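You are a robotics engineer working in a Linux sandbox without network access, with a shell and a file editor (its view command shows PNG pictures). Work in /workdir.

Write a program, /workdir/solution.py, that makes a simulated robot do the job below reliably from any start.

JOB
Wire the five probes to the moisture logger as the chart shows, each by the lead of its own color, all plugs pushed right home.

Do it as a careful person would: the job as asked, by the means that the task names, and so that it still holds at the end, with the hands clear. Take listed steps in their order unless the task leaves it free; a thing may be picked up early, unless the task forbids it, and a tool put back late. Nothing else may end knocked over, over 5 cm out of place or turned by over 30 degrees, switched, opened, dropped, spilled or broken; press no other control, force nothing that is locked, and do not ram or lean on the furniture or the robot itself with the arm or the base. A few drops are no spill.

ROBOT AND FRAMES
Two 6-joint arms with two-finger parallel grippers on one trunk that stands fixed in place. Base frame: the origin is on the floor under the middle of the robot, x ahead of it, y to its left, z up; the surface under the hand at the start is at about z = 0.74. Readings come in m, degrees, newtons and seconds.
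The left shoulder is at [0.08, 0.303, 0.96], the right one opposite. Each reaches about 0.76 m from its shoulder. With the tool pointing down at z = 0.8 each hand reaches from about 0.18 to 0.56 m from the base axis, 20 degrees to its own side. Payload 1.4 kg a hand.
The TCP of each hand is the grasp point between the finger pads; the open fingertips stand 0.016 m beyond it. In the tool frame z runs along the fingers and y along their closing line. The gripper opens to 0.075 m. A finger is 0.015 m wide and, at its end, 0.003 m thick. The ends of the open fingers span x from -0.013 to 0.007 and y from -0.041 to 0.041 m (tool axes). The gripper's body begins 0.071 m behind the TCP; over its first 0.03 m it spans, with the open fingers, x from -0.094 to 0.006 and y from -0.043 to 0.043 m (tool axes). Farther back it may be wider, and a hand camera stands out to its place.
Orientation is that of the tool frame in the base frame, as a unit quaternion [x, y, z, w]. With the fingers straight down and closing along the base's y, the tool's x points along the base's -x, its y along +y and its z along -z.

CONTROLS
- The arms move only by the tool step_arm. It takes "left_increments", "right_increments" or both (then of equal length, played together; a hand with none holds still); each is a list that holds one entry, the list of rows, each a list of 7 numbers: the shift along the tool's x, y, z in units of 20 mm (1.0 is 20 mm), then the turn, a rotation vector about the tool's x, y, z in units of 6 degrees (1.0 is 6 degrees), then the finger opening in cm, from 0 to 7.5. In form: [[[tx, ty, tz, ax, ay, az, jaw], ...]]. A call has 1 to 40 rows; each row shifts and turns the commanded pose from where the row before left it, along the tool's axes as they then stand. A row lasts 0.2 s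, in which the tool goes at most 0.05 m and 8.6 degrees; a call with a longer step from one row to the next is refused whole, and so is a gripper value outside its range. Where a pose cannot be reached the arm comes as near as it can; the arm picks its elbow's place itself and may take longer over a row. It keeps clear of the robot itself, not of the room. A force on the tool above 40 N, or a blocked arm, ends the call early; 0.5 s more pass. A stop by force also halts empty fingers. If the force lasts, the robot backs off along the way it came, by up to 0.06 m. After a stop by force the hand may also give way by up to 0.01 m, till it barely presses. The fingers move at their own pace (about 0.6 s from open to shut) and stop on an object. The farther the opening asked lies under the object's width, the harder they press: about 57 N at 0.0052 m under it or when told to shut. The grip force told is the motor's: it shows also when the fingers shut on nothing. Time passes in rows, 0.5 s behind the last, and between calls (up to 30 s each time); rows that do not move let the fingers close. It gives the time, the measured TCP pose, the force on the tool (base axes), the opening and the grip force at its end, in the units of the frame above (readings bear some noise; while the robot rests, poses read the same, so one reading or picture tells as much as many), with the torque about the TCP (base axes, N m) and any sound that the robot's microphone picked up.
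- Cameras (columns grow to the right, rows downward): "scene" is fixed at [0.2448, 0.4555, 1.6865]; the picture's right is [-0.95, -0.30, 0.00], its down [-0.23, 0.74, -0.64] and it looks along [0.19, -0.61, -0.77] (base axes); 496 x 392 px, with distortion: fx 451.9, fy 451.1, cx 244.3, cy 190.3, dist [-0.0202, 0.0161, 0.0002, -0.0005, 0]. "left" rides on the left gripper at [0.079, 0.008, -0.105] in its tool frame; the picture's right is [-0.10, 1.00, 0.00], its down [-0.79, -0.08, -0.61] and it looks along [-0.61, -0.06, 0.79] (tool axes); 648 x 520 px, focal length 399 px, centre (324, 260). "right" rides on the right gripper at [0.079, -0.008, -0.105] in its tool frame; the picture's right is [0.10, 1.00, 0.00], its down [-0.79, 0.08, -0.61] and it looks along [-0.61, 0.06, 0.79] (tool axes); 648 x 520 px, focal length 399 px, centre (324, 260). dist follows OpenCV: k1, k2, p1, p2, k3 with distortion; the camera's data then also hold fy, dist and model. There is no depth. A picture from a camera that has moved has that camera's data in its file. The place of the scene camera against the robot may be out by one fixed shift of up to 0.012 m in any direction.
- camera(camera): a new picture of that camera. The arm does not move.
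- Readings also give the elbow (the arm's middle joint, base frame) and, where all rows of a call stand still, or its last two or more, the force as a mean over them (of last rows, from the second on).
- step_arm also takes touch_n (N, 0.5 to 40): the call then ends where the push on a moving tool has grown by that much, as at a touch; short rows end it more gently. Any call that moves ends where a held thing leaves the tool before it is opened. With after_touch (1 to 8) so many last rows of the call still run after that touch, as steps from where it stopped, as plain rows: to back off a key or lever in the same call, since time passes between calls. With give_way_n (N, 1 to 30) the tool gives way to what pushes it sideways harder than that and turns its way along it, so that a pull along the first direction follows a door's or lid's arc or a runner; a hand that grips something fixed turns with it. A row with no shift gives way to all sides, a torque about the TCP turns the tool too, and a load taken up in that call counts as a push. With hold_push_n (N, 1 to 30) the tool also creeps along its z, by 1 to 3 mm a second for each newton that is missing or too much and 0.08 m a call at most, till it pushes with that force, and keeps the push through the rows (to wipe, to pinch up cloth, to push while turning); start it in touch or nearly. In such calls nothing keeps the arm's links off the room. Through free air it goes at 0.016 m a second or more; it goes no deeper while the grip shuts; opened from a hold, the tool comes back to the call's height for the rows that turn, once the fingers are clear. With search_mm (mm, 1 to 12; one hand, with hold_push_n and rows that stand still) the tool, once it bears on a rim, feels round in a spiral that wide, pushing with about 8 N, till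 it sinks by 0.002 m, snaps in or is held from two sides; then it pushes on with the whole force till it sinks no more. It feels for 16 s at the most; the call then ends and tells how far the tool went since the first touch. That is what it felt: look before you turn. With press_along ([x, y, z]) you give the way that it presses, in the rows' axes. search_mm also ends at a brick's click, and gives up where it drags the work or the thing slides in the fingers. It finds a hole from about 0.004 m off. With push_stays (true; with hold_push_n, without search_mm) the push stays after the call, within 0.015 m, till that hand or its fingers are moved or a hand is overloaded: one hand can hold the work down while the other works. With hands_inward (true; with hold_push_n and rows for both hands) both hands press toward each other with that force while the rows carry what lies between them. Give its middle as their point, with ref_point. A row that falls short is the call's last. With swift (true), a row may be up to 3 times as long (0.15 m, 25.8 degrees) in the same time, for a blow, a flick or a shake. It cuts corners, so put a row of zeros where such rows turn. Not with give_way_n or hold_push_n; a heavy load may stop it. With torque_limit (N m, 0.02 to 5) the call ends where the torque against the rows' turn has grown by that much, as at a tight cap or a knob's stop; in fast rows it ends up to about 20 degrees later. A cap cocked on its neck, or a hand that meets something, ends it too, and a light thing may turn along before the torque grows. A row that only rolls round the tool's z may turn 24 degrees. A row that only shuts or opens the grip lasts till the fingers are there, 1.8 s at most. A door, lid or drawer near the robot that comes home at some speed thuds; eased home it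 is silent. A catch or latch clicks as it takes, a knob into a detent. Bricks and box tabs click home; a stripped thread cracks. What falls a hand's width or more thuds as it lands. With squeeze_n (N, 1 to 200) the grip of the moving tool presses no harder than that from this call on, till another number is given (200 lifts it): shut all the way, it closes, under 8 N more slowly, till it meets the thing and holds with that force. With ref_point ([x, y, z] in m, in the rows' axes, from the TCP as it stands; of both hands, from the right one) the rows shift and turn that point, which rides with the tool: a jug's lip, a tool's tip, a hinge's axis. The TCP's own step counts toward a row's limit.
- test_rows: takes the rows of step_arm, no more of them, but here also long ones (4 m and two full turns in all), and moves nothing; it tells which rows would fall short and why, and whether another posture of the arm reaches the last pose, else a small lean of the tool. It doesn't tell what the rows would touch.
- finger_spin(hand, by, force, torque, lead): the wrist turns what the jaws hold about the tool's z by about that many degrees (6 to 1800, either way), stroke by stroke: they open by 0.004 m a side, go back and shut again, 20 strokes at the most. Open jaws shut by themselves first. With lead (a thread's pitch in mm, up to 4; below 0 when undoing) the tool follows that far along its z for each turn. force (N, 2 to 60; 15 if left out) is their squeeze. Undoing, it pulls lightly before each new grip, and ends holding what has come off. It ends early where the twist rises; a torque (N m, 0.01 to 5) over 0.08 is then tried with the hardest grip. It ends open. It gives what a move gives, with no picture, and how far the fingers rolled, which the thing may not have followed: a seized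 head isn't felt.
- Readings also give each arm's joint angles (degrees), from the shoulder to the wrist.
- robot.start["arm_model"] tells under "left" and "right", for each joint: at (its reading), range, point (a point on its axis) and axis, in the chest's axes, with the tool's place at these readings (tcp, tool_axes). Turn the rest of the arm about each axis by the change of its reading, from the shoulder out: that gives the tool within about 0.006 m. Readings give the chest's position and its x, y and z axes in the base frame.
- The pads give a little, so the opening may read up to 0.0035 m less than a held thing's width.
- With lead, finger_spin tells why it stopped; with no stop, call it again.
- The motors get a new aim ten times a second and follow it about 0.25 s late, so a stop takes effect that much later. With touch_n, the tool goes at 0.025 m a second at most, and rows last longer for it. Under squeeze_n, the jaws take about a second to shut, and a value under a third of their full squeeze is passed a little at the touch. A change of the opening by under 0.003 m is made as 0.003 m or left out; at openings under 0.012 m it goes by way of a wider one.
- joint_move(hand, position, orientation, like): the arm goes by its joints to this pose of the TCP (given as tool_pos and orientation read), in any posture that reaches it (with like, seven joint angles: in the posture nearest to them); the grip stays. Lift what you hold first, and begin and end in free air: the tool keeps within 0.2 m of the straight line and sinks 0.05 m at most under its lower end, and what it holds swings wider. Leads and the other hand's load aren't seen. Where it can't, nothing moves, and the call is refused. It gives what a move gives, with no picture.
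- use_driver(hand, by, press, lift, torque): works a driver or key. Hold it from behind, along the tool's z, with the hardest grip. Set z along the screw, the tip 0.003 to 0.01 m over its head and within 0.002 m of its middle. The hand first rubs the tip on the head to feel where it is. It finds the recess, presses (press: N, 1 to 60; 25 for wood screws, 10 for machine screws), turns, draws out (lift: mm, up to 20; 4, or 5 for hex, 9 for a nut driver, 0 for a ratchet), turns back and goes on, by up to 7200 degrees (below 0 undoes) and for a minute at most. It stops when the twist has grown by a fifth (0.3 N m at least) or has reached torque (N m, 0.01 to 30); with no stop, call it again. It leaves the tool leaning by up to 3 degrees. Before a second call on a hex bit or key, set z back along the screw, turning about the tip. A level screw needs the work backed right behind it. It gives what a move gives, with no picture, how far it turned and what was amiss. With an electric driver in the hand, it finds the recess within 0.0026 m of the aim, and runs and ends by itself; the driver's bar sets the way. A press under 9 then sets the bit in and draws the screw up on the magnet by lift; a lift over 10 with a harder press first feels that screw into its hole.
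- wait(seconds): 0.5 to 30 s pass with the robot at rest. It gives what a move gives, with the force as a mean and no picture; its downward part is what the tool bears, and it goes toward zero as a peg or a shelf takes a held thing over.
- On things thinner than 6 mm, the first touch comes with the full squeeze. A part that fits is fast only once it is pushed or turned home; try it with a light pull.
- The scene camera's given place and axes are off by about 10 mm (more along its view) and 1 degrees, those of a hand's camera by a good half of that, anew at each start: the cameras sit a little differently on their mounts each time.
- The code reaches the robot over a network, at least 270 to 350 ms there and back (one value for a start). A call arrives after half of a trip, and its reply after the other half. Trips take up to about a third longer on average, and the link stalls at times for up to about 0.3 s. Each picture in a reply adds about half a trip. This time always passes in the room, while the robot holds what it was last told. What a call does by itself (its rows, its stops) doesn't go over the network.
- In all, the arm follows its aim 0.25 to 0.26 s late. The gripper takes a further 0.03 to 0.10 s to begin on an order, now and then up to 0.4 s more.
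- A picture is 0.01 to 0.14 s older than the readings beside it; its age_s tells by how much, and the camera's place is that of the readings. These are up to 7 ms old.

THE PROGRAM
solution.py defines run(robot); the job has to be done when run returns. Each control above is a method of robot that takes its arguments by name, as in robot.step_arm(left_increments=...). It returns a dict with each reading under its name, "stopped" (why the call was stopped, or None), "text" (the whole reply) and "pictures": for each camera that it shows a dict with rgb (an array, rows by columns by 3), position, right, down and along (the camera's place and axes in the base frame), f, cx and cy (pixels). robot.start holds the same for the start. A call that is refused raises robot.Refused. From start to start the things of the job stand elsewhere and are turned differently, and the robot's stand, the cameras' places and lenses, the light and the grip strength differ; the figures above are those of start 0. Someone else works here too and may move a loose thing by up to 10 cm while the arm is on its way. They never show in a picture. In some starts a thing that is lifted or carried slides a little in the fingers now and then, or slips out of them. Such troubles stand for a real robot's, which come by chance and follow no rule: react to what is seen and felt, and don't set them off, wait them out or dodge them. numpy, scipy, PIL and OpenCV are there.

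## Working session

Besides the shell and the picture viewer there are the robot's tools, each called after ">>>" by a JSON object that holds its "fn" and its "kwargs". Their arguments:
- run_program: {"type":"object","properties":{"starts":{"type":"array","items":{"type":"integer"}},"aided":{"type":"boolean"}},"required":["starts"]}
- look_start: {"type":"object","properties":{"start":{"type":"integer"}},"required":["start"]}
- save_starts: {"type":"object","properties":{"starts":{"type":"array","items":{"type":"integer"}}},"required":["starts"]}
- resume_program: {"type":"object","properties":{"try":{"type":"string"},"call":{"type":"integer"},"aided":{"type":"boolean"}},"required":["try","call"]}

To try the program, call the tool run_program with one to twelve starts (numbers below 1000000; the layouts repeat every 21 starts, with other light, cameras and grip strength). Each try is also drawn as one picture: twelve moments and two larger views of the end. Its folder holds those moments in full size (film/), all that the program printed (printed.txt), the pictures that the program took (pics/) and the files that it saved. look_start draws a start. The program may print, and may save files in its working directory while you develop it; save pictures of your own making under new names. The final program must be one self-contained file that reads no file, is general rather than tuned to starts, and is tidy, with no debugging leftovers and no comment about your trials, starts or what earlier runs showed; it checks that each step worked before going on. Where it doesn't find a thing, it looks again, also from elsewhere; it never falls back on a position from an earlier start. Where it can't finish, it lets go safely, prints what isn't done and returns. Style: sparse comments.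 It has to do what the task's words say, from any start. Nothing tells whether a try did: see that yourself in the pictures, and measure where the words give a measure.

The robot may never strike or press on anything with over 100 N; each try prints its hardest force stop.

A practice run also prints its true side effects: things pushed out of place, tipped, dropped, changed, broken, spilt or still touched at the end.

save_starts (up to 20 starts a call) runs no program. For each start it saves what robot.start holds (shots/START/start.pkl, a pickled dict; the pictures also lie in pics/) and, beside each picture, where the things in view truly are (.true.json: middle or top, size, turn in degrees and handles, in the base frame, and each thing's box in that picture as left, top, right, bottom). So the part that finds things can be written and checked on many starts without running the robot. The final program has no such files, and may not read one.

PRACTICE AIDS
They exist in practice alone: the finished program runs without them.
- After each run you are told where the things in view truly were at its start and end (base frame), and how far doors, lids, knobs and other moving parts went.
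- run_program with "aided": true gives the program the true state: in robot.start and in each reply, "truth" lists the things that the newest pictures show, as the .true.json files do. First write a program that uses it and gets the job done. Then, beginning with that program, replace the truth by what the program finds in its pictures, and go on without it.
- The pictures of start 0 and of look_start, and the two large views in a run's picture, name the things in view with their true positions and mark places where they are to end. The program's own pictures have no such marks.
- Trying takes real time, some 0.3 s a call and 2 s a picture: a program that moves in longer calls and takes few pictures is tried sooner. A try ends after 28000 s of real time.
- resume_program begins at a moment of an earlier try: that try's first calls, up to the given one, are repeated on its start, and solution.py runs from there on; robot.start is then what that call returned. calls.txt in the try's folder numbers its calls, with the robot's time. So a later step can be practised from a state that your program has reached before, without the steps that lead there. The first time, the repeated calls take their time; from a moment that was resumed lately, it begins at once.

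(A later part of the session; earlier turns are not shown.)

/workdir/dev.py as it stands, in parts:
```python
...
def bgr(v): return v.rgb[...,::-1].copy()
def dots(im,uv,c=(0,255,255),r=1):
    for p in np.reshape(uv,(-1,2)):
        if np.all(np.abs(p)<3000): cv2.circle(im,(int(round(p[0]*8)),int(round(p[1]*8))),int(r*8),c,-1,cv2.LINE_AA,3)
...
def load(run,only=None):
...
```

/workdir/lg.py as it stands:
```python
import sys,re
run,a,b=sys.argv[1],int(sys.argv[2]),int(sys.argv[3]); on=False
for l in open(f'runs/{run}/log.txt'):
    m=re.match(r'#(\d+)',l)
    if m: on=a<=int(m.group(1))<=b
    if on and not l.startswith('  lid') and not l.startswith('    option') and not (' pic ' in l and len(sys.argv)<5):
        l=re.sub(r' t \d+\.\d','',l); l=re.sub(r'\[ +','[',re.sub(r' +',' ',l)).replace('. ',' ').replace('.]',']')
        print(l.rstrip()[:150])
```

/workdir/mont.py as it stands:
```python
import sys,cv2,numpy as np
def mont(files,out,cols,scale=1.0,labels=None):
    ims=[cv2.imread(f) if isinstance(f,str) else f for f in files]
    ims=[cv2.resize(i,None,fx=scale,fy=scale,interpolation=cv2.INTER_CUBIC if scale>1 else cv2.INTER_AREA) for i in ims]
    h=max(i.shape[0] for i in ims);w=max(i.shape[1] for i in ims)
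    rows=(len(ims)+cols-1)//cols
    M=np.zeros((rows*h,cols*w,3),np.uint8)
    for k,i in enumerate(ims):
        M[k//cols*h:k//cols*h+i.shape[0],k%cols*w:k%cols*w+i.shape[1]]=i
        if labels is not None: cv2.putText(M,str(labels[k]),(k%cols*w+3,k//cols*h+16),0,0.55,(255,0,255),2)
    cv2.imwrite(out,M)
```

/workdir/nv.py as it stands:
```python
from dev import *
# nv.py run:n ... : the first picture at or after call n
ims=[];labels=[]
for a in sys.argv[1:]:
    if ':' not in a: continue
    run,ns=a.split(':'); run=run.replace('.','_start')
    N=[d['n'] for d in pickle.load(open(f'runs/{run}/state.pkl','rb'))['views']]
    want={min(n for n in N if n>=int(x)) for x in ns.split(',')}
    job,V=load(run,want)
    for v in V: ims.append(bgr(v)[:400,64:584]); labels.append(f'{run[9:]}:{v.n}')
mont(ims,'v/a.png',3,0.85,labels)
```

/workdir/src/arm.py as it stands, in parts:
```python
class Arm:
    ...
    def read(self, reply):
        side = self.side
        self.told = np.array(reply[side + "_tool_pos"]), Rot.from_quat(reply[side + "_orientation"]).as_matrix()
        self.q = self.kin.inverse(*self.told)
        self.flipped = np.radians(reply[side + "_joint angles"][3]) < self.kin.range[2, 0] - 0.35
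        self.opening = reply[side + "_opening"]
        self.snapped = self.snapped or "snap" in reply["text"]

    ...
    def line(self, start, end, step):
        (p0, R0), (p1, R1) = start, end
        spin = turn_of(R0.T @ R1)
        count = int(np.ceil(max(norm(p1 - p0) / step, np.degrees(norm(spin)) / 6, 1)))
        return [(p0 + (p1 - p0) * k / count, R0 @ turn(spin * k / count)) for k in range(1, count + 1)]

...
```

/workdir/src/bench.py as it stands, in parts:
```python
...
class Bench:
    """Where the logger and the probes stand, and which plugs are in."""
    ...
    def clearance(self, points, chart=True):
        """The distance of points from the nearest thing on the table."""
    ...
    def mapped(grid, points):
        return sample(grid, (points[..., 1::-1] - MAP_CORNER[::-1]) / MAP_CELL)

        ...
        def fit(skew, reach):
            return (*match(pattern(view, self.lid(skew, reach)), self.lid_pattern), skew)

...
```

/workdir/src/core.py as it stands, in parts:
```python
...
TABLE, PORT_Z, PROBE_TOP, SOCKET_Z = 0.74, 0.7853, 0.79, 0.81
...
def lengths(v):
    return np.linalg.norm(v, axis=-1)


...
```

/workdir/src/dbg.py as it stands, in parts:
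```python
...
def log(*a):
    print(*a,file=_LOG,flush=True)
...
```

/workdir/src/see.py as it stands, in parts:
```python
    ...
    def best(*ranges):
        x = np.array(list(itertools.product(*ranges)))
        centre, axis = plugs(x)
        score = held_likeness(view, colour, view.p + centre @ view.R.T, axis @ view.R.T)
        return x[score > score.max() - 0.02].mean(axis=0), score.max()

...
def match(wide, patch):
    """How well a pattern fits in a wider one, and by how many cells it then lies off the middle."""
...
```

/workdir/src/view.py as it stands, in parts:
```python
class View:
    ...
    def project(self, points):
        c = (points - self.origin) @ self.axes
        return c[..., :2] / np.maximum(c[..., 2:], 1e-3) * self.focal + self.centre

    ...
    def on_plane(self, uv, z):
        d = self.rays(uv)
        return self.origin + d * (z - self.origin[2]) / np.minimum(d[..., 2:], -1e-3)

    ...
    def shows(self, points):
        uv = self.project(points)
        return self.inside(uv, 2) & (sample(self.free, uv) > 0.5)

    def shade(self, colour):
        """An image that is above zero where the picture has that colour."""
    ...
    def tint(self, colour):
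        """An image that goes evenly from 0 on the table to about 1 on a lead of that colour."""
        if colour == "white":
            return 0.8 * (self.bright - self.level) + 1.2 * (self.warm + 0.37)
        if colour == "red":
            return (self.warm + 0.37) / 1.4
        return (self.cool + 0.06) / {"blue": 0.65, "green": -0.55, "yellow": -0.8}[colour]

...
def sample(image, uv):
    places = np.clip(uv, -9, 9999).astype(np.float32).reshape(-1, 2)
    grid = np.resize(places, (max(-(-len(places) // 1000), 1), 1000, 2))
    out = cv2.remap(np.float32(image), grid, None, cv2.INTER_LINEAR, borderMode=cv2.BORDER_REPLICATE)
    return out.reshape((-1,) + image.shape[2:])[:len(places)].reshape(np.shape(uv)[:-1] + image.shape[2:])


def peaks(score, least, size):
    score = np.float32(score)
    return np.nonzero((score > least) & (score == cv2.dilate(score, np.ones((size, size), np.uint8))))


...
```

View /workdir/v/a.png

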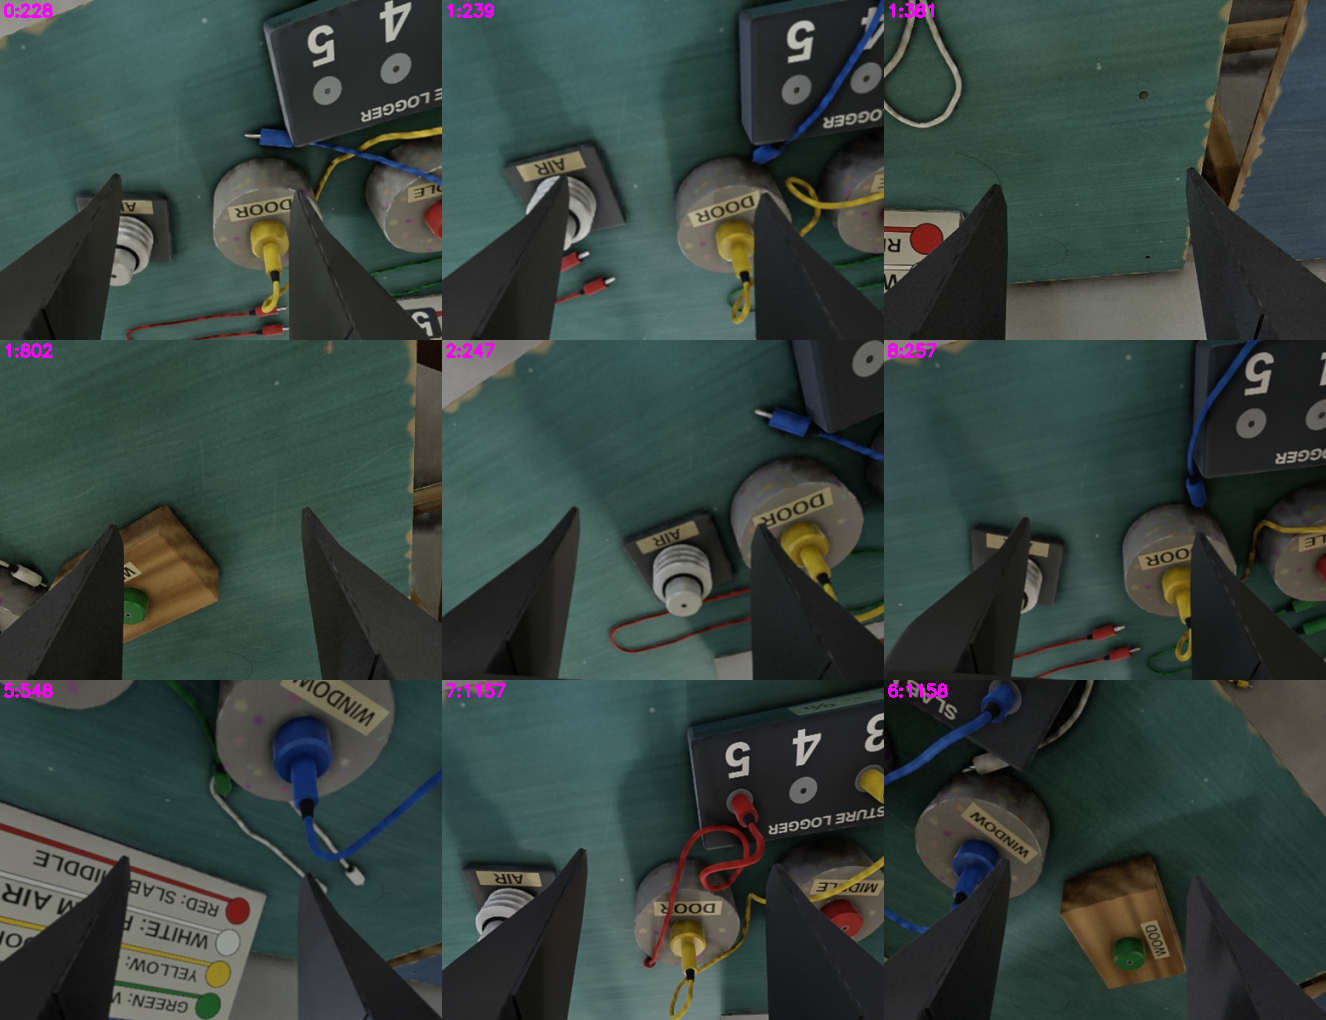

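```bash
cd /workdir && python3 lg.py 021_start9 855 884 | cut -c1-135; python3 lg.py 021_start5 742 757 | cut -c1-135; python3 nv.py 021.9:856,860,862,875,877 021.5:743,747,749,765
```

```text
#855 right p [494.1 -437.5 813.2] lag [0.7 2.6 -2.9 1.7 0.8 0.8] F [0.3 -0.8 1.7] open 39.8 0.1 elbow 68.4 68.4
 seen 856
CHECKPOINT 855
#857 right p [564.2 -21.6 895.2] lag [0.2 -0.1 -2 0.8 -0.6 -0.4] F [9.9 5.9 0.9] open 74.8 0.0 elbow 62.9 63.0
#859 right p [575.2 -174.3 899 ] lag [-0 2.6 -2.1 0.9 -0.4 0.3] F [2 0 2.3] open 74.8 0.1 elbow 59.1 59.1
located white [715.8 62.4 746.5][21.2 97.7] [763.5 54.3 746.5][23.2 97.3] 2 views TRUE [715 75 746]90 [762 68 746]90
plan white port inf
 by cord right 7.2 6.8 0.22 -1.0
grasp right 0.002 [677.9 -125.2 742 ] cost 7.2 [-160 8 -44] 0.02674168277522555
#861 right p [636.8 -179.5 796.6] lag [0.2 2.5 -2.7 1.1 -0.6 -0.1] F [-0.7 0.6 2.1] open 26.8 0.0 elbow 72.9 73.0
 seen 862 (array([0.6, -1.1, 0 ]), array([17.4, 98.5]))
#863 right p [654.4 -151.9 775.4] lag [0.3 2.9 -4.8 3.3 0.9 0.6] F [-11.8 -2.8 0.9] open 26.8 0.0 elbow 65.3 65.4
 seen 864 (array([-0 , 3.6, 0 ]), array([0., 100]))
#865 right p [662.4 -147.2 770.6] lag [0.5 3.2 -5 3.3 -1 -0.6] F [-14 -2.8 2.4] open 26.8 0.1 elbow 59.3 59.2
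#866 right p [669.5 -137 757.5] lag [0.4 2.9 -4.3 3 0.6 0.5] F [-13.7 -2.4 1.6] open 26.8 0.1 elbow 54.4 54.5
 off [1.2 -0.7 -2 ]
#867 right p [669.1 -137.4 756.3] lag [0.4 2.6 -3.7 2.3 0.5 0.5] F [-13.5 -3 1.9] open 0.0 12.6 elbow 53.9 53.9
#868 right p [669.2 -137.3 756.3] lag [0.4 2.6 -3.6 2.3 0.5 0.5] F [-11.9 -2.1 1.6] open 0.0 12.4 elbow 53.9 53.8
 holds False 0.0
#869 right p [669.5 -137.3 756.4] lag [0.4 2.5 -3.4 2.2 0.5 0.5] F [-3.6 -1 2.3] open 24.0 0.1 elbow 53.7 53.6
#870 right p [664.8 -138 797.1] lag [0.4 -0.3 -4.7 3.4 0.4 0.4] F [0 -0.1 -3.7] open 24.0 0.0 elbow 54.8 54.8
CHECKPOINT 870
#871 right p [564.4 -22.9 888.6] lag [0 2.2 -3.6 1.6 0.4 0.8] F [5.4 2.3 1.9] open 74.8 0.2 elbow 62.9 63.0
#873 right p [576.1 -182.1 897.4] lag [-0 3 -3 1.2 -0.4 0.5] F [1.4 0.2 1.9] open 74.8 0.1 elbow 59.2 59.3
located white [713.7 61.1 746.5][33.2 94.3] [761.1 52.4 746.5][30.9 95.1] 2 views TRUE [715 75 746]90 [762 68 746]90
plan white port inf
 by cord right 8.0 6.6 0.19 -1.0
grasp right 0.002 [681.8 -95.1 742 ] cost 8.0 [-140 0 -44] 0.030999026535611554
#875 right p [637.5 -137.3 797.6] lag [-0.1 1.6 -0.8 0.1 -0.7 -0.1] F [0.1 0.6 2.6] open 30.8 0.0 elbow 73.3 73.5
 seen 876 (array([0.7, 0.9, 0 ]), array([17.4, 98.5]))
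#877 right p [656.1 -115.1 778.8] lag [0.2 3.2 -4.6 3 0.4 0.4] F [-11.9 -3.7 1.4] open 30.8 0.0 elbow 65.1 65.1
 seen 878 (array([-2.9, 0.2, 0 ]), array([17.4, 98.5]))
#879 right p [659.8 -111.1 769.8] lag [0.4 2.5 -3.5 2.2 0.3 0.5] F [-12.4 -4 2.5] open 30.8 0.1 elbow 62.4 62.3
#880 right p [668.3 -106.8 756.3] lag [0.5 2.8 -4.1 2.8 0.5 0.6] F [-11.7 -4.2 2.5] open 30.8 0.0 elbow 57.8 57.9
 off [2.2 -2.6 -2 ]
#881 right p [668.4 -106.6 756.1] lag [0.5 2.7 -3.9 2.6 0.4 0.5] F [-9.1 -3.6 1.7] open 0.0 15.3 elbow 57.7 57.7
#882 right p [668.4 -106.5 756.1] lag [0.5 2.7 -3.9 2.6 0.3 0.5] F [-8.5 -2.8 1.8] open 0.0 15.9 elbow 57.7 57.7
 holds False 0.0
#883 right p [668.5 -106.5 756 ] lag [0.5 2.6 -3.8 2.6 0.3 0.5] F [-5.4 -1.9 2.1] open 24.0 0.2 elbow 57.6 57.6
#884 right p [662.9 -107.7 796.4] lag [0.4 -0.2 -5.1 3.8 0.3 0.5] F [-0.2 -1.4 -4.5] open 24.0 0.2 elbow 59.7 59.7
CHECKPOINT 884
#742 right p [546.3 -245.8 889.1] lag [0.1 -2.1 -0.8 1.5 -0 -0 ] F [-0.8 -0.4 -3.7] open 23.4 0.0 elbow 68.4 68.3
CHECKPOINT 742
#743 right p [209.7 -564.5 1049.3] lag [-0.2 -1.5 0.9 1.3 0.6 0.6] F [1.7 -3.2 3.2] open 23.4 0.1 elbow 95.0 95.0
#745 left p [598.9 120 911.2] lag [0.1 0.1 0.9 -1.2 0.6 -0.3] F [6.9 -1.7 2.9] open 74.9 0.1 elbow 45.0 44.8
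located white [712.8 85.9 746.5][46.2 88.7] [755.2 62.3 746.5][43.9 89.9] 1 views TRUE [714.3 86.4 747 ]90 [756.3 63.4 747 ]90
plan white port inf
 by plug left [712.8 85.9 746.5] to [400.2 -27.8 746.5] 16.4 20.9 16.3 0.0
 by cord left 23.7 17.5 0.1 -1.0
grasp left 0.0065 [712.8 85.9 746.5] cost 16.4 [-160 31 -41] 0.03510435876256298
#747 left p [651 69.1 799.3] lag [0.2 1.3 0.8 -1.2 0.6 0.3] F [0.8 -0.8 2 ] open 34.7 0.0 elbow 66.5 66.4
 seen 748 (array([-2.9, 6.7, 0 ]), array([46.9, 88.3]))
#749 left p [679.3 92.9 778.7] lag [0 1.9 -2.1 -0 -0.4 -0.4] F [-11.7 3.7 1.9] open 34.7 0.1 elbow 59.6 59.6
 seen 750 (array([0., -1., 0]), array([48.2, 87.6]))
#751 left p [685.7 85.7 774.9] lag [0.3 1.9 -1.8 1.4 -0.7 -0.6] F [-9.7 4.5 2.6] open 34.7 0.0 elbow 56.1 56.1
#752 left p [684.9 86.4 766 ] lag [0.1 2 -2.1 1.5 -0.5 -0.4] F [-12.7 6.3 2.2] open 34.7 0.1 elbow 55.1 54.8
#753 left p [697.2 90.8 761 ] lag [-0.3 1.7 -1.3 0.8 -0.5 -0.4] F [-12.1 3.4 3.3] open 34.7 0.1 elbow 49.5 49.6
 off [-0.9 -2.3 -0.1]
#754 left p [697.2 85.7 760.8] lag [-0.3 2.2 -1.3 -0.6 -0.5 0.5] F [-7.4 2.4 2.4] open 34.7 0.1 elbow 49.3 49.4
#755 left p [701.9 83.9 762.5] lag [-0.2 1.7 -0.7 0.5 -0.3 0.3] F [-3.8 0.9 2.8] open 0.0 14.5 elbow 48.9 48.8
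#756 left p [701.9 83.9 762.4] lag [-0.2 1.7 -0.7 0.5 -0.3 0.3] F [-2.9 0.6 2.5] open 0.0 15.0 elbow 48.9 48.8
 holds False 0.0
#757 left p [706.2 78.1 768.4] lag [-0.4 1.7 -0.6 2.2 0.1 -0 ] F [-4.4 0.9 2.8] open 23.8 0.0 elbow 48.7 48.7
```

View /workdir/v/a.png

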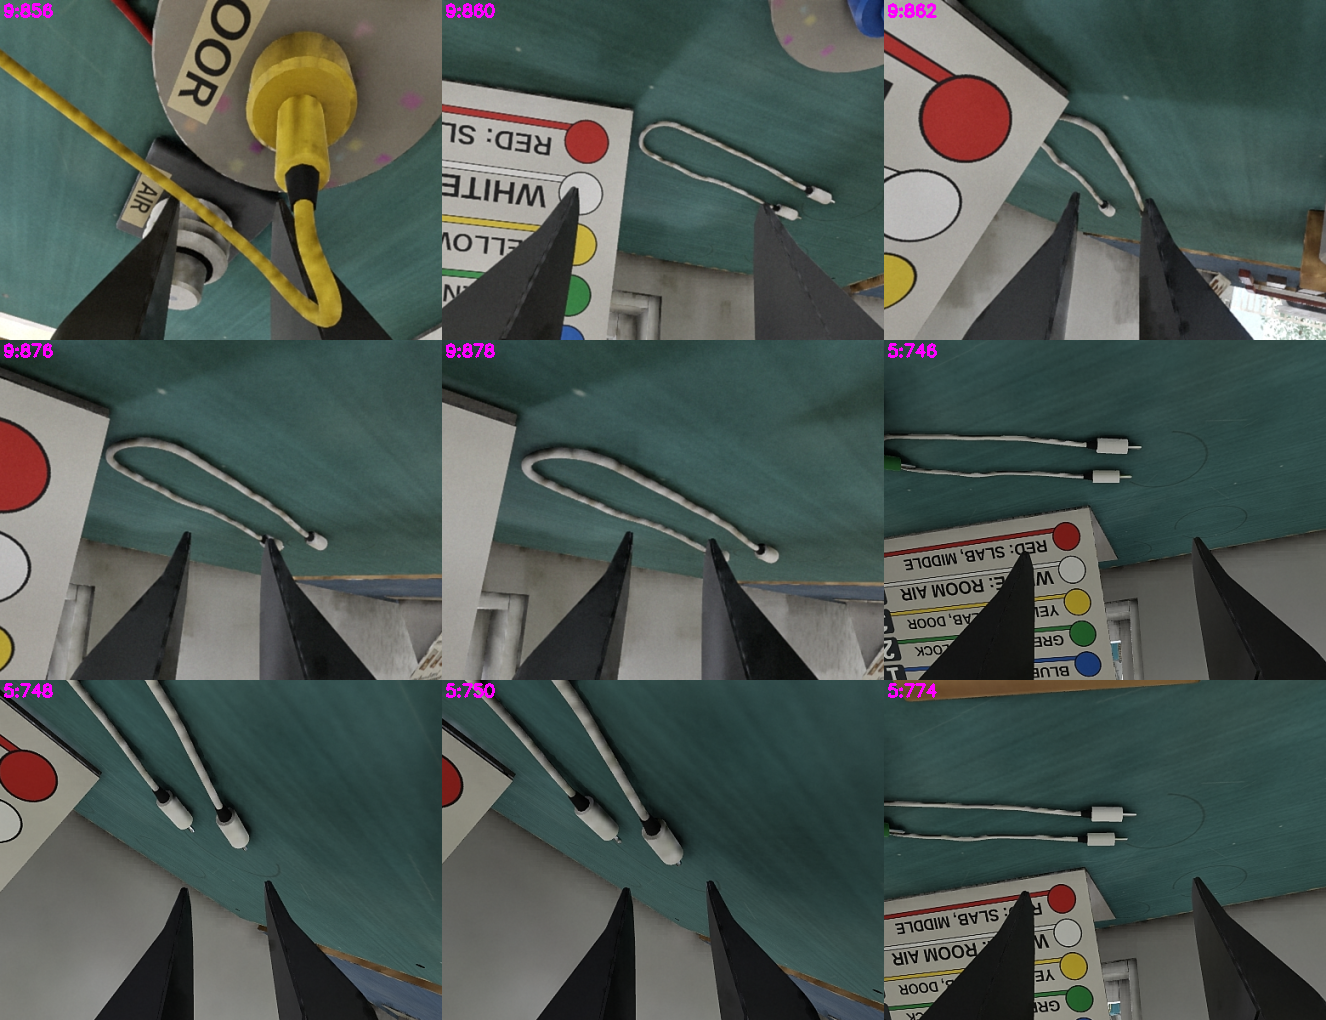

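```bash
cd /workdir && python3 - <<'E'
import re,numpy as np
for s in (9,7,2):
    L=[]
    for l in open(f'runs/021_start{s}/log.txt'):
        m=re.match(r'#(\d+) right t \S+ p \[(.*?)\] lag \[(.*?)\] F \[(.*?)\]',l)
        if m: L.append([int(m.group(1))]+[float(x) for g in (2,3,4) for x in m.group(g).split()])
    L=np.array(L); L=L[L[:,3]>860]
    print(s,[ (int(a),*np.median(L[(L[:,0]>=a)&(L[:,0]<a+100),5:8],axis=0).round(1).tolist()) for a in range(0,1000,100) if ((L[:,0]>=a)&(L[:,0]<a+100)).any()])
E
grep -n "refused\|out of reach\|short" runs/021_start9/log.txt | cut -c1-250 | head -5;  python3 nv.py 021.6:54,62,73 021.3:685,694,709 021.4:711,730,745
```

```text
9 [(0, -0.1, -0.1, -0.4), (100, 0.0, -0.4, 0.9), (200, -0.8, -1.4, 0.9), (300, 1.5, -1.8, 1.5), (400, 0.3, -0.9, 0.7), (600, 2.5, -3.3, 1.9), (700, 1.0, -1.7, 1.0), (800, 2.2, -3.3, 1.5), (900, 1.6, -2.6, 1.2)]
7 [(0, 0.4, -0.8, -0.4), (100, -1.0, -0.7, 0.6), (200, -0.2, 0.5, -0.4), (300, 0.3, 0.5, -0.3), (400, 0.4, 0.5, -0.5), (500, -1.0, -1.0, 0.4), (600, -0.4, 0.6, -0.5), (700, -0.2, 0.6, -0.6), (800, 0.8, 0.5, -0.4), (900, -0.6, 0.7, -0.4)]
2 [(0, 0.7, 0.1, -0.6), (100, 0.1, -0.8, 0.4), (200, 0.9, -0.7, 0.4), (300, -1.4, 0.4, -0.2), (400, 0.4, 0.1, -0.4), (500, -0.8, 0.8, -0.6), (600, -0.6, 0.7, -0.5), (700, -0.5, 0.7, -0.6), (800, -0.0, 0.7, -0.6), (900, -0.3, 0.7, -0.6)]
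```

View /workdir/v/a.png

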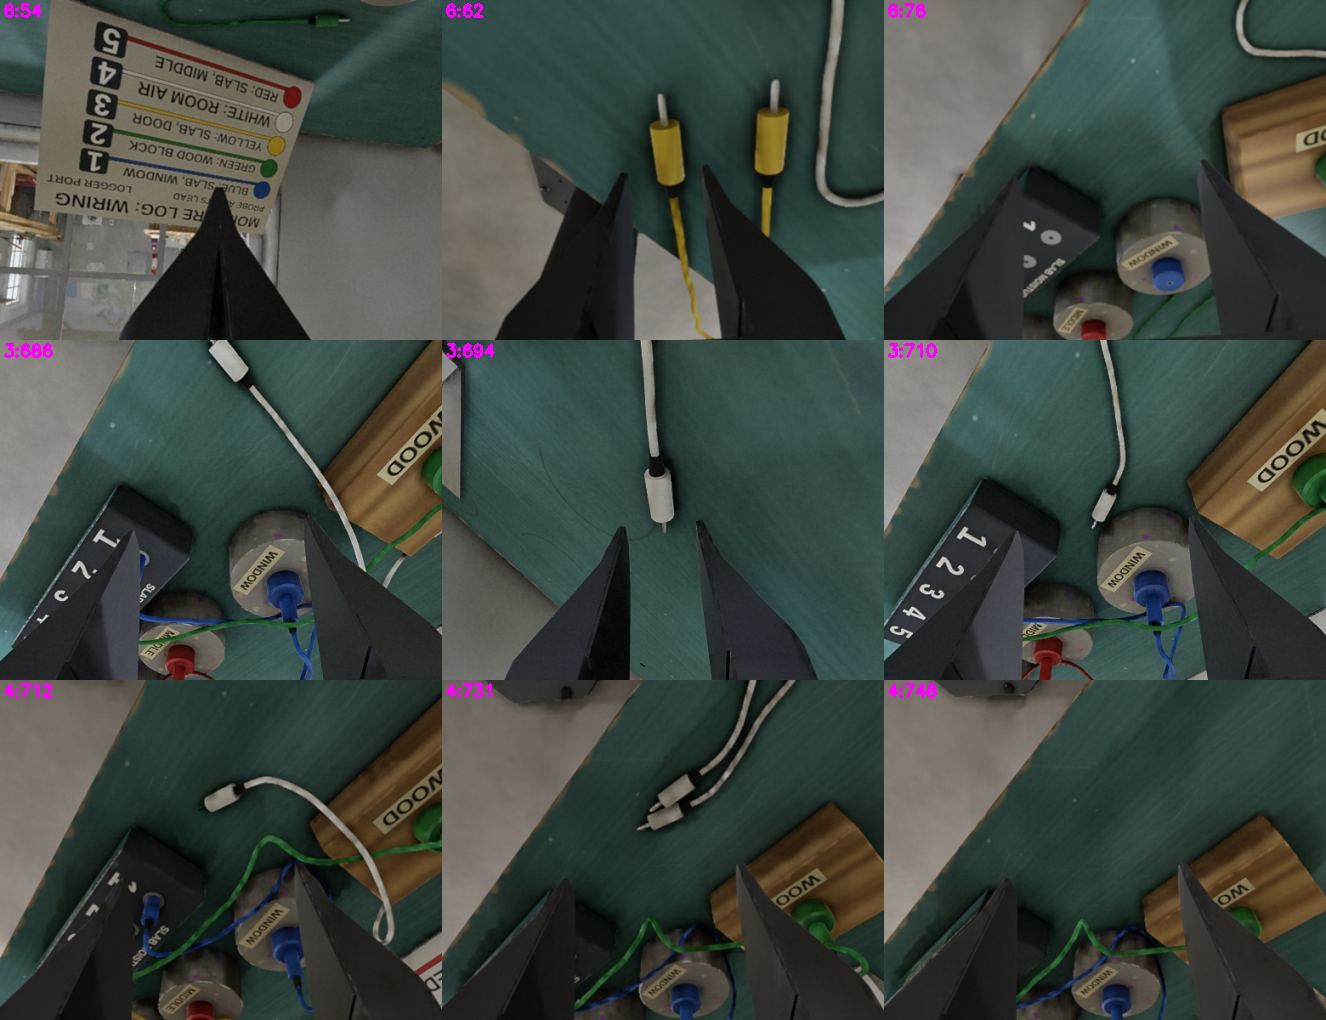

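```bash
cd /workdir && python3 - <<'E'
import re,numpy as np
for s in range(10):
    L=[]
    for l in open(f'runs/021_start{s}/log.txt'):
        m=re.match(r'#(\d+) right t \S+ p \[(.*?)\] lag \[(.*?)\] F \[(.*?)\] open (\S+)',l)
        if m: L.append([int(m.group(1))]+[float(x) for g in (2,3,4,5) for x in m.group(g).split()])
    L=np.array(L); L=L[(L[:,3]>860)&(L[:,-1]>70)]
    out=[]
    for a in range(0,1000,100):
        M=L[(L[:,0]>=a)&(L[:,0]<a+100)]
        if len(M):
            e=M[:,4:10]-np.where(M[:,4:10]>0,[.24,1.07,.72,.64,.66,.53],[-.28,-1.06,-1.1,-.68,-.66,-.58])
            out.append('%d:%.1f'%(a,np.sqrt((e**2).sum(1)).mean()))
    print(s,*out)
E
python3 lg.py 021_start9 160 240 | grep '^#' | awk 'NR%3==0' | cut -c1-110; head -c 600 runs/021_start9/calls.txt
```

```text
0 0:0.6 100:0.6 200:0.5 300:0.7 400:0.6 500:0.6 700:0.4
1 0:0.6 100:0.5 200:0.7 300:1.0 400:0.8 500:0.8 600:0.8 800:0.9
2 0:0.6 100:0.8 200:0.8 300:0.8 400:0.8 500:0.8 600:0.8 700:0.8 800:1.0 900:0.8
3 0:0.5 200:0.6 300:0.9 400:0.6 500:0.8 600:1.1 700:0.9 800:0.8 900:1.0
4 0:0.6 100:0.6 200:0.6 300:1.0 400:0.9 500:1.0 600:0.5 700:0.8 800:0.8
5 0:0.6 100:0.9 200:0.8 300:0.9 400:1.1 500:1.1 600:0.9 700:0.9 800:0.9
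6 0:0.7 100:0.9 200:0.8 300:0.8 400:0.9 500:0.9 600:0.8 700:1.0 800:0.8 900:1.0
7 0:0.5 100:0.5 200:0.9 300:0.8 400:0.8 600:0.8 700:0.8 800:0.7 900:0.8
8 0:0.8 100:0.5 200:0.5 300:0.7 400:1.1 500:0.8 600:0.9 700:0.9 800:0.9
9 0:0.6 100:0.9 200:0.8 300:2.3 400:0.9 600:2.5 700:1.5 800:3.0 900:2.0
#162 right p [484.5 -392 821.8] lag [0.1 8.5 5.3 6.1 1.8 -0.6] F [4.9 0.5 27.2] open 11.9 51.5 elbow 89.6 89.7
#165 right p [491 -387.2 825.4] lag [-0.2 0.6 0.3 -0.1 0.4 0.1] F [3 -0.5 2 ] open 24.0 0.1 elbow 83.8 83.8
#169 right p [364.9 -484.5 809.9] lag [0.3 0.5 0.5 -0.2 -0.7 1.1] F [-0.7 0.3 1.7] open 31.0 0.1 elbow 101.3 1
#174 right p [368.6 -474.4 765 ] lag [0.7 -1.3 0.3 0.1 0.7 0.9] F [2.4 -4.8 -1.7] open 31.0 0.0 elbow 104.5 10
#177 right p [366.7 -471.4 752.3] lag [0.8 1.7 1 -2.8 -0.7 1 ] F [-2.6 -2.6 7.8] open 12.1 17.3 elbow 104.7 10
#181 right p [378.4 -404 840.2] lag [0.7 0.2 0.9 -0.3 1 0.9] F [0.4 -1.4 1.1] open 11.9 48.6 elbow 115.3 115.4
#184 right p [377.3 -369.7 807 ] lag [1.2 -1.4 -0.8 1.4 -2.3 1.2] F [-0.1 -2.1 -3.1] open 12.5 5.7 elbow 121.2
#190 right p [377.4 -384.5 807.4] lag [0.1 0.2 -0.8 -0.4 -0.2 -0.7] F [-5.5 2.2 0.8] open 12.5 5.8 elbow 120.1
#194 right p [371.6 -146.4 844.6] lag [0.6 1.3 -0.2 0.1 0.9 1.1] F [1.5 -0.4 2.5] open 11.7 51.6 elbow 109.1 1
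#198 right p [377.3 -144.7 823.8] lag [-0 2.5 -0.2 0.1 -0.2 0.1] F [-0.6 0.5 7.6] open 11.7 51.8 elbow 108.6 1
#203 right p [378.5 -144.4 829.3] lag [0 -0.8 -0.2 0 -0.1 -0 ] F [4 3.3 -1.4] open 11.7 52.0 elbow 108.9 109.0
#206 right p [376.2 -142.3 826.5] lag [0 0.1 -0.3 -0.1 -0.2 0.1] F [2.6 1.8 -0.1] open 11.7 51.9 elbow 109.5 1
#210 right p [371.6 -143.6 814.6] lag [-0.1 3.3 1.7 3.4 -1.3 -0.6] F [3.5 2.4 11.2] open 11.7 51.9 elbow 110.9
#214 right p [373.8 -143.8 811.6] lag [0.1 0.7 0.2 0.1 -0.4 -0 ] F [3.8 4.7 1.9] open 11.7 51.4 elbow 112.0 11
#217 right p [305.6 -442.4 915.9] lag [0.4 -1.5 0.5 0.1 -0.4 0.2] F [4.1 -2.9 0 ] open 74.6 0.1 elbow 105.5 10
#223 right p [306.5 -383.9 767.2] lag [0.8 0.4 0.7 -0.5 0.8 0 ] F [-0.2 -1 2.6] open 36.5 0.0 elbow 137.1 137.
#226 right p [307.1 -383.2 751.1] lag [0.5 2 0.8 -2.5 -0.1 0.7] F [-3.9 0.7 14.7] open 36.3 0.1 elbow 137.6 13
#229 right p [307.2 -390 815.8] lag [0.2 -1.3 -0.8 1.1 -0.4 0.1] F [-0.1 1.7 -2.9] open 11.9 47.7 elbow 133.6 
#233 right p [445.5 -201.9 788.5] lag [0.4 1.3 -0.3 -0.5 0.7 0.3] F [0.4 -0.1 3.1] open 12.5 8.3 elbow 131.3 1
#238 right p [399.3 -201.4 810.9] lag [-0.1 1.4 -1.9 1.3 -0.3 -0.3] F [-6.5 -0.7 -0.7] open 12.5 5.6 elbow 114
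1 4.7 s step_arm
2 5.7 s joint_move
3 9.3 s step_arm
4 9.6 s camera
5 13.5 s step_arm
6 13.8 s camera
7 17.3 s step_arm
8 17.6 s camera
9 22.1 s step_arm
10 22.4 s camera
11 26.4 s step_arm
12 26.7 s camera
13 30.6 s step_arm
14 30.9 s camera
15 37.7 s step_arm
16 38.7 s joint_move
17 41.3 s step_arm
18 41.6 s camera
19 45.3 s step_arm
20 45.6 s camera
21 49.1 s step_arm
22 49.4 s camera
23 53.9 s step_arm
24 54.2 s camera
25 58.4 s step_arm
26 58.6 s camera
27 62.6 s step_arm
28 62.9 s camera
29 67.2 s step_arm
30 67.5 s camera
31 73.5 s step_arm
32 74.5 s joint_move
33 81.9 s step_arm
34 82.
```

```bash
cd /workdir && cat > t33.py <<'E'
from dev import *
ims=[]
for s in range(10):
    N=[d['n'] for d in pickle.load(open(f'runs/021_start{s}/state.pkl','rb'))['views']]
    job,V=load(f'021_start{s}',{n for n in N if n<50}); b=job.bench
    cell=0.003; xs=np.arange(0.9,0.2,-cell); ys=np.arange(0.7,-1.05,-cell)
    P=np.dstack(np.meshgrid(xs,ys,[0.743],indexing='ij')); best=np.zeros(P.shape[:2]); im=np.zeros(P.shape,np.uint8)
    for v in V:
        d=v.origin-P; w=d[...,2]/lengths(d)*v.shows(P); m=w>best; best[m]=w[m]; im[m]=sample(bgr(v),v.project(P))[m]
    im[abs(b.mapped(b.ground,P))<0.002]=(255,255,0)
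    for y in (-0.9,-0.6,-0.3,0,0.3,0.6): cv2.line(im,(int((0.7-y)/cell),0),(int((0.7-y)/cell),8),(0,0,255),1)
    ims.append(im)
mont(ims,'v/a.png',2,1,[str(s) for s in range(10)])
print(np.degrees(job.arms[1].kin.range).round(), job.arms[1].kin.links, job.arms[1].kin.wrist)
E
python3 t33.py
```

```text
[[-148.  173.]
 [ -88.  118.]
 [  34.  165.]
 [ -88.   88.]
 [  13.  167.]
 [-118.  118.]] [-0. -0.3j  0.3-0.j   0. +0.1j] [-0.   0.  -0.2]
```

View /workdir/v/a.png

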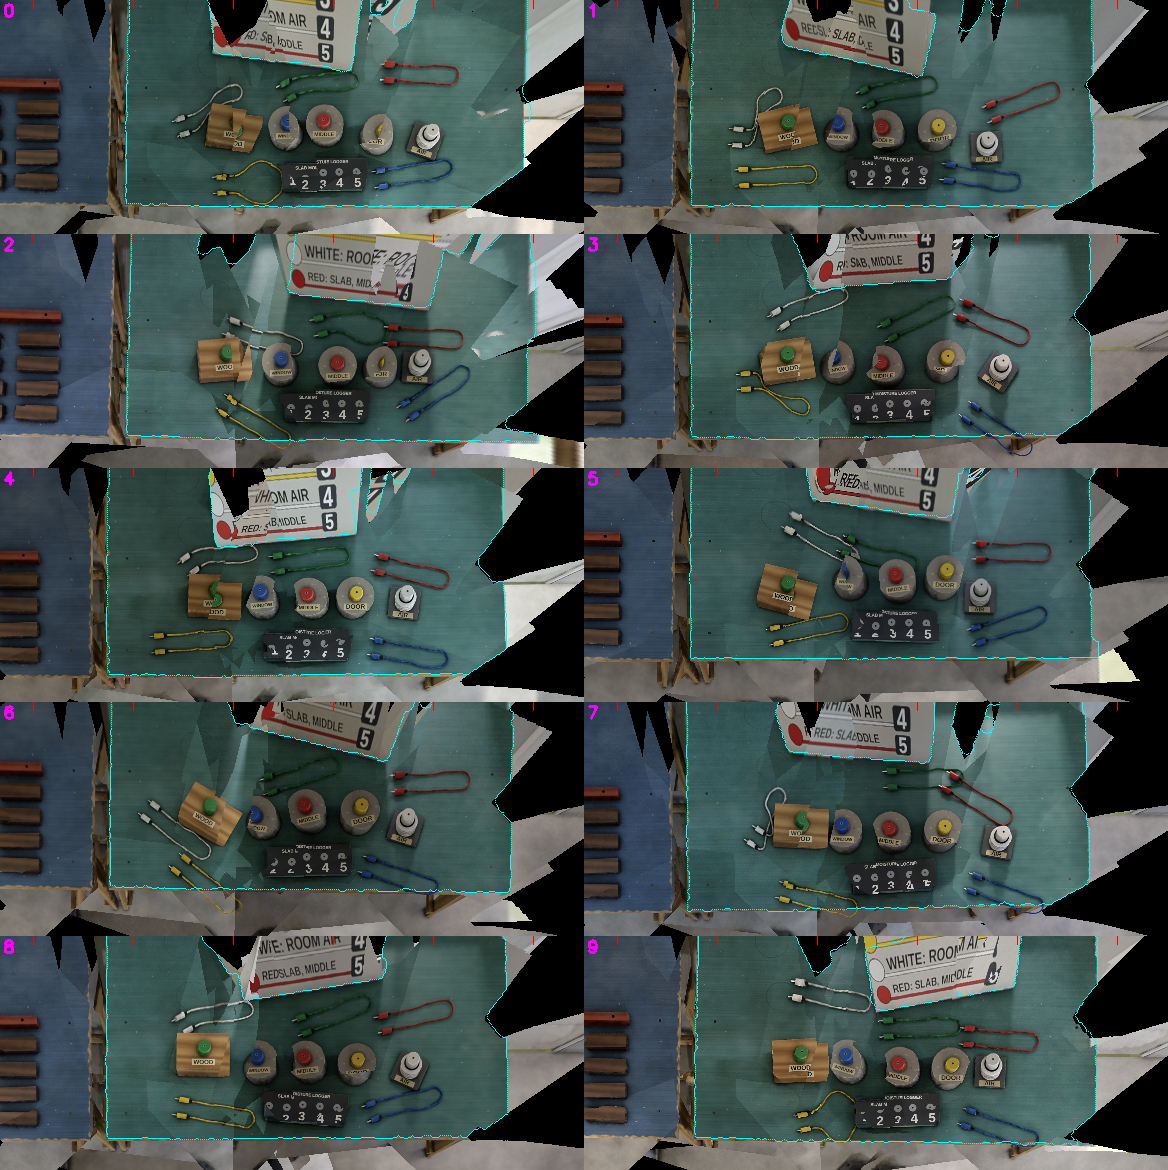

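```bash
cd /workdir && python3 - <<'E'
import pickle
for s in (7,6,3,9):
    S=pickle.load(open(f'runs/021_start{s}/state.pkl','rb')); last=None; out=[]
    for v in S['views']:
        for t in v['truth'] or []:
            if 'logger' in t['name']:
                c=(round(t['centre'][0]*1000),round(t['centre'][1]*1000),round(t['yaw']))
                if last is None or max(abs(a-b) for a,b in zip(c,last))>2: out.append((v['n'],c)); last=c
    print(s,out)
E
python3 lg.py 021_start7 495 540 | grep -v steer | cut -c1-140 | head -64
```

```text
7 [(24, (380, -231, -88)), (1288, (361, -269, -76))]
6 [(24, (426, -216, -89)), (498, (433, -213, -85))]
3 [(24, (378, -220, -89)), (282, (379, -215, -89))]
9 [(24, (378, -230, -88))]
#495 right p [646.1 -230.9 759.1] lag [0.2 1.1 -0.2 -0.1 0.4 0.3] F [-15 -0.2 2.2] open 12.0 51.9 elbow 48.3 48.4
#496 right p [623.7 -254.3 806.3] lag [-0.2 -1.5 0.2 1 -0.8 -0.7] F [10.6 -0.8 -2.8] open 12.0 51.6 elbow 55.4 55.3
 holds True 0.012
 held 497 green alpha 64.6 [8.8 -1 ] score 7.8 TRUE 68
wall [409.3 -343.2 768.3] [-4.8 99.9]
#498 right p [410.7 -388.7 843.1] lag [-0.3 0.7 1 -1.2 0.6 -0.8] F [1 0.9 2.7] open 12.0 51.7 elbow 103.6 103.4
#499 right p [402.6 -379.6 793.2] lag [0.2 1 0.6 -2.6 0.4 0.6] F [0.4 -1 1.9] open 12.0 51.9 elbow 108.8 108.8
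#500 right p [409 -383.5 792.8] lag [0.2 1 0.6 -0.9 0.4 0.4] F [0.1 -0.2 3 ] open 12.2 7.1 elbow 108.8 108.7
#501 right p [412.2 -348.6 807.7] lag [0.6 -1.3 -0.7 1 -0.8 0.7] F [0.8 -2.1 -4 ] open 12.2 7.6 elbow 109.2 109.2
 stage 0.6
 held 502 green alpha 13.0 [5.4 -1.1] score 6.7 TRUE -6/32
#503 right p [413.6 -371.1 808.5] lag [-0.1 1.3 -1.3 -0.4 -0.3 -1 ] F [-8.4 0.7 0.4] open 12.2 7.7 elbow 108.4 108.4
#504 right p [413.5 -370.9 808.2] lag [-0.2 1.3 -1.3 -0.3 -0.3 -0.5] F [-7.4 2.1 0.3] open 11.7 52.0 elbow 108.3 108.4
#505 right p [415 -387.8 857.6] lag [-0.4 -1 -1.2 0.8 0.6 -0.8] F [-0.9 1.5 -2.6] open 11.7 51.8 elbow 101.7 101.8
 held 506 green alpha 26.0 [8.4 -1.4] score 9.0 TRUE -8/32
#507 right p [368.6 -177.4 851.2] lag [0.5 0.8 1 -1.3 -0.5 -0.4] F [0.5 0 3.4] open 11.7 52.2 elbow 125.8 125.8
 hole 508 None seat 0.7 true [0.387, -0.186, 0.829] tilt 7 yaw -11.0
#509 right p [371.2 -180.7 950.7] lag [0.4 -0.9 -1.2 0.7 0 0.6] F [-0.4 -1.6 -3.5] open 11.7 52.1 elbow 110.5 110.6
#511 right p [367 -179 849.8] lag [0.2 0.9 0.6 -1.2 -0.6 0.3] F [0.5 0.2 3 ] open 11.7 51.8 elbow 126.2 126.2
 hole 512 None seat 0.7 true [0.384, -0.185, 0.828] tilt 7 yaw -11.0
#513 right p [370.1 -178.1 951.5] lag [0.4 -1.1 -0.7 0.1 -0.3 -0.4] F [-0.1 -0.4 -4.3] open 11.7 52.1 elbow 110.0 110.1
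#515 right p [372.7 -188.8 851.4] lag [-0.1 1.1 0.6 -1.1 -0.9 -0.4] F [-0.1 0.4 2.1] open 11.7 51.6 elbow 117.8 117.8
 hole 516 [0.2 -2.7 -0 ] seat 1.3 true [0.382, -0.184, 0.829] tilt 7 yaw 68.0
#517 right p [376.7 -183.8 840.5] lag [0.4 1.2 0.5 -0.7 0.5 0.5] F [0.3 -0.5 2.9] open 11.7 51.6 elbow 117.9 118.0
#518 right p [374.4 -185.2 830.1] lag [0.1 1.5 -0 0.1 -0 0.1] F [-3.3 -1.3 2.8] open 11.7 51.8 elbow 117.9 117.8
#519 right p [374.5 -185.4 829.3] lag [0 2.1 -0.3 0.1 0 0 ] F [-4.7 -2.4 4.3] open 11.7 52.6 elbow 117.9 117.9
 offset 520 [-1.1 0.2] score 0.48 shift [-0.1 0.7] tip [-0.4 0.5 -0.8] true [0.384, -0.182, 0.808] tilt 8 yaw 68.0
#521 right p [374.2 -184 829.3] lag [0.4 1.9 1 -1.4 -2.2 -0.4] F [-1.6 -1.7 7.5] open 11.7 52.0 elbow 117.9 118.0
#522 right p [372.6 -186.6 826.7] lag [0.3 3.5 2.8 2.6 2.1 0.5] F [0.2 0.4 13.3] open 11.7 52.0 elbow 118.0 118.0
 pressed -2.7
#523 right p [374.5 -185.5 827.5] lag [-0 0.8 0.6 0.8 0.5 0.1] F [-0.5 -0.3 2.6] open 11.7 52.1 elbow 117.9 117.9
 offset 524 [-3.4 0.1] score 0.52 shift [-0.3 1 ] tip [-0.4 0.3 -2.6] true [0.384, -0.182, 0.806] tilt 8 yaw 68.0
#525 right p [375.3 -185.8 828.7] lag [-0 -2 -0.1 -0.1 -0.2 -0 ] F [3.7 0.4 -6 ] open 11.7 52.0 elbow 117.9 117.8
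#526 right p [375.2 -185.6 828.2] lag [0.1 -0.1 -0.3 -0.8 -1.4 0 ] F [-1.3 -0.8 -1 ] open 11.7 51.9 elbow 117.9 117.9
#527 right p [375.2 -185.5 828.2] lag [-0 -0 -0.2 -1 -2.2 -0 ] F [-0.5 -0.7 -1.5] open 11.7 51.8 elbow 117.9 117.9
#528 right p [375.1 -185.2 828.3] lag [-0.1 0 -0.2 -1.2 -2.2 -0.1] F [0.4 -0.1 0.1] open 11.7 52.2 elbow 117.9 117.9
#529 right p [375.3 -185.6 828.2] lag [0.1 -0 -0.2 -1.4 -2.1 -0 ] F [-1.4 -0.7 -0.4] open 11.7 51.9 elbow 117.9 117.9
#530 right p [375.1 -186.1 827.7] lag [0 1.2 -0.2 -0.1 -0.1 -0 ] F [-3.7 -1.3 2.5] open 11.7 51.7 elbow 117.9 117.9
 offset 531 [-3.6 -0 ] score 0.53 shift [0.3 0.8] tip [0.2 -0.2 -2.4] true [0.384, -0.182, 0.806] tilt 8 yaw 68.0
#532 right p [373 -187.3 826.3] lag [-0 3.8 2.7 2.5 2 0.4] F [-1.1 -0.3 14.2] open 11.7 52.2 elbow 118.0 118.0
 pressed -1.5
#533 right p [374.7 -186.3 827.5] lag [0 0.8 0.6 0.7 0.6 0.2] F [-0.5 -0.6 3 ] open 11.7 52.2 elbow 117.9 117.9
 offset 534 [-3.7 -0 ] score 0.51 shift [-0.1 0.5] tip [-0.2 -0.5 -2.6] true [0.384, -0.182, 0.805] tilt 8 yaw 68.0
#535 right p [375.5 -186.3 828.3] lag [0 -1.7 -0.2 0.1 -0 -0.1] F [3.1 0.4 -5.3] open 11.7 51.5 elbow 117.9 117.9
#536 right p [375.4 -186.1 827.9] lag [0 -0.1 -0.2 -0.8 -1.5 0.1] F [-0.9 0.3 -1 ] open 11.7 52.3 elbow 117.9 117.9
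#537 right p [375.4 -185.8 827.8] lag [-0.1 -0 -0.2 -0.9 -2.3 -0.1] F [-3 -2.2 -0.4] open 11.7 52.2 elbow 117.9 117.9
#538 right p [375.5 -185.9 827.9] lag [0 -0 -0.2 -1.1 -2.2 -0 ] F [1 -0.8 0 ] open 11.7 52.3 elbow 117.9 117.9
#539 right p [375.5 -186 827.9] lag [0 0.1 -0.3 -1 -2.2 -0.2] F [0.3 -0.8 -0.8] open 11.7 52.2 elbow 117.9 118.0
#540 right p [375 -186.4 827.5] lag [0.1 1.4 -0.2 -0.1 0.1 0.1] F [-2.7 -0.6 3.6] open 11.7 51.9 elbow 117.9 118.0
```

```bash
cd /workdir && cat > c3.py <<'E'
def cord_mask(view, colour):
    """The pixels of thin lines of that colour."""
    mask = (view.shade(colour) > -0.05) & (view.tint(colour) > 0.4)
    image, least = (view.bright, 0.3) if colour == "white" else (np.float32(mask), 0.5)
    thin = cv2.morphologyEx(image, cv2.MORPH_TOPHAT, cv2.getStructuringElement(cv2.MORPH_ELLIPSE, (15, 15))) > least
    return cv2.morphologyEx(np.uint8(mask & thin & view.free), cv2.MORPH_OPEN, np.ones((2, 2)))


def find_cord(views, colour, bench):
    """Points of a cord in space: on each ray through it, the place that the other pictures agree on."""
    masks = [cord_mask(view, colour) for view in views]
    gaps = [cv2.distanceTransform(1 - mask, cv2.DIST_L2, 5) for mask in masks]
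    heights, cloud = np.arange(TABLE - 0.004, 0.91, 0.003)[:, None], [np.zeros((0, 3))]
    for view, mask in zip(views, masks):
        uv = np.column_stack(peaks(cv2.GaussianBlur(np.float32(mask), (0, 0), 1.5) * mask, 0.3, 1)[::-1])
        uv = uv[np.argsort(-sample(cv2.GaussianBlur(np.float32(mask), (0, 0), 2), uv))]
        uv = uv[np.unique(uv // 5, axis=0, return_index=True)[1]]
        if not len(uv): continue
        points = view.on_plane(uv[:, None], heights)
        score = np.zeros(points.shape[:2]); 
        fits = np.zeros((len(views),) + score.shape)
        for k, (other, gap) in enumerate(zip(views, gaps)):
            if other is not view:
                miss = sample(gap, other.project(points)) * lengths(points - other.origin) / other.focal
                fits[k] = other.shows(points) * np.maximum(1 - miss / 0.004, -1)
        hopeful = np.maximum(fits, 0).sum(axis=0) > 0.6
        P = points[hopeful]
        s = sum(np.where(bench.in_sight(other, P), fit[hopeful], np.maximum(fit[hopeful], 0)) for other, fit in zip(views, fits))
        score[hopeful] = s * (bench.clearance(P) > -0.003)
        score = cv2.GaussianBlur(score, (3, 1), 0)
        best = points[np.arange(len(uv)), score.argmax(axis=1)]
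        cloud.append(best[(score.max(axis=1) > 1.0) & (lengths(best - view.origin) < 0.55)])
    return np.vstack(cloud)
E
cat > t34.py <<'E'
from dev import *
import re
exec(open('c3.py').read())
def in_sight(self, view, points):
    rise = (view.origin - points) / (view.origin[2] - points[..., 2:])
    return np.min([self.clearance(points + rise * h, False) for h in (0.006, 0.02, 0.035, 0.045, 0.06)], axis=0) > 0
Bench.in_sight=in_sight
def cases():
    out=[]
    for s in range(10):
        for l in open(f'runs/020_start{s}/log.txt'):
            if l.startswith('! chaos'): w=l.split(); out.append((s,w[2],[int(x) for x in w[3:]]))
    return out
def get(s,ns):
    job,V=load(f'020_start{s}',set(ns)); S=pickle.load(open(f'runs/020_start{s}/state.pkl','rb'))
    job.bench.__dict__.update(pickle.load(open(f'runs/020_start{s}/bench{ns[0]}.pkl','rb')))
    return job,V
if __name__=='__main__':
    C=cases(); print(len(C)); ims=[];labels=[]
    for k in map(int,sys.argv[1:]):
        s,c,ns=C[k]; job,V=get(s,ns); V=[V[0],V[1],V[-1]]
        t=time.time(); P=find_cord(V,c,job.bench); t=time.time()-t
        for v in V[:2]:
            im=bgr(v); 
            for p in P: dots(im,v.project(p),tuple(int(x) for x in cv2.applyColorMap(np.uint8([[np.clip((p[2]-0.736)/0.13*255,0,255)]]),cv2.COLORMAP_JET)[0,0]),1.3)
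            ims.append(im[:390]); labels.append(f'{k} {s} {c} {len(P)} {t:.1f}s')
    mont(ims,'v/a.png',4,0.6,labels)
E
python3 t34.py 0 1 2 3 4 5 6 7 8 9
```

```text
56
```

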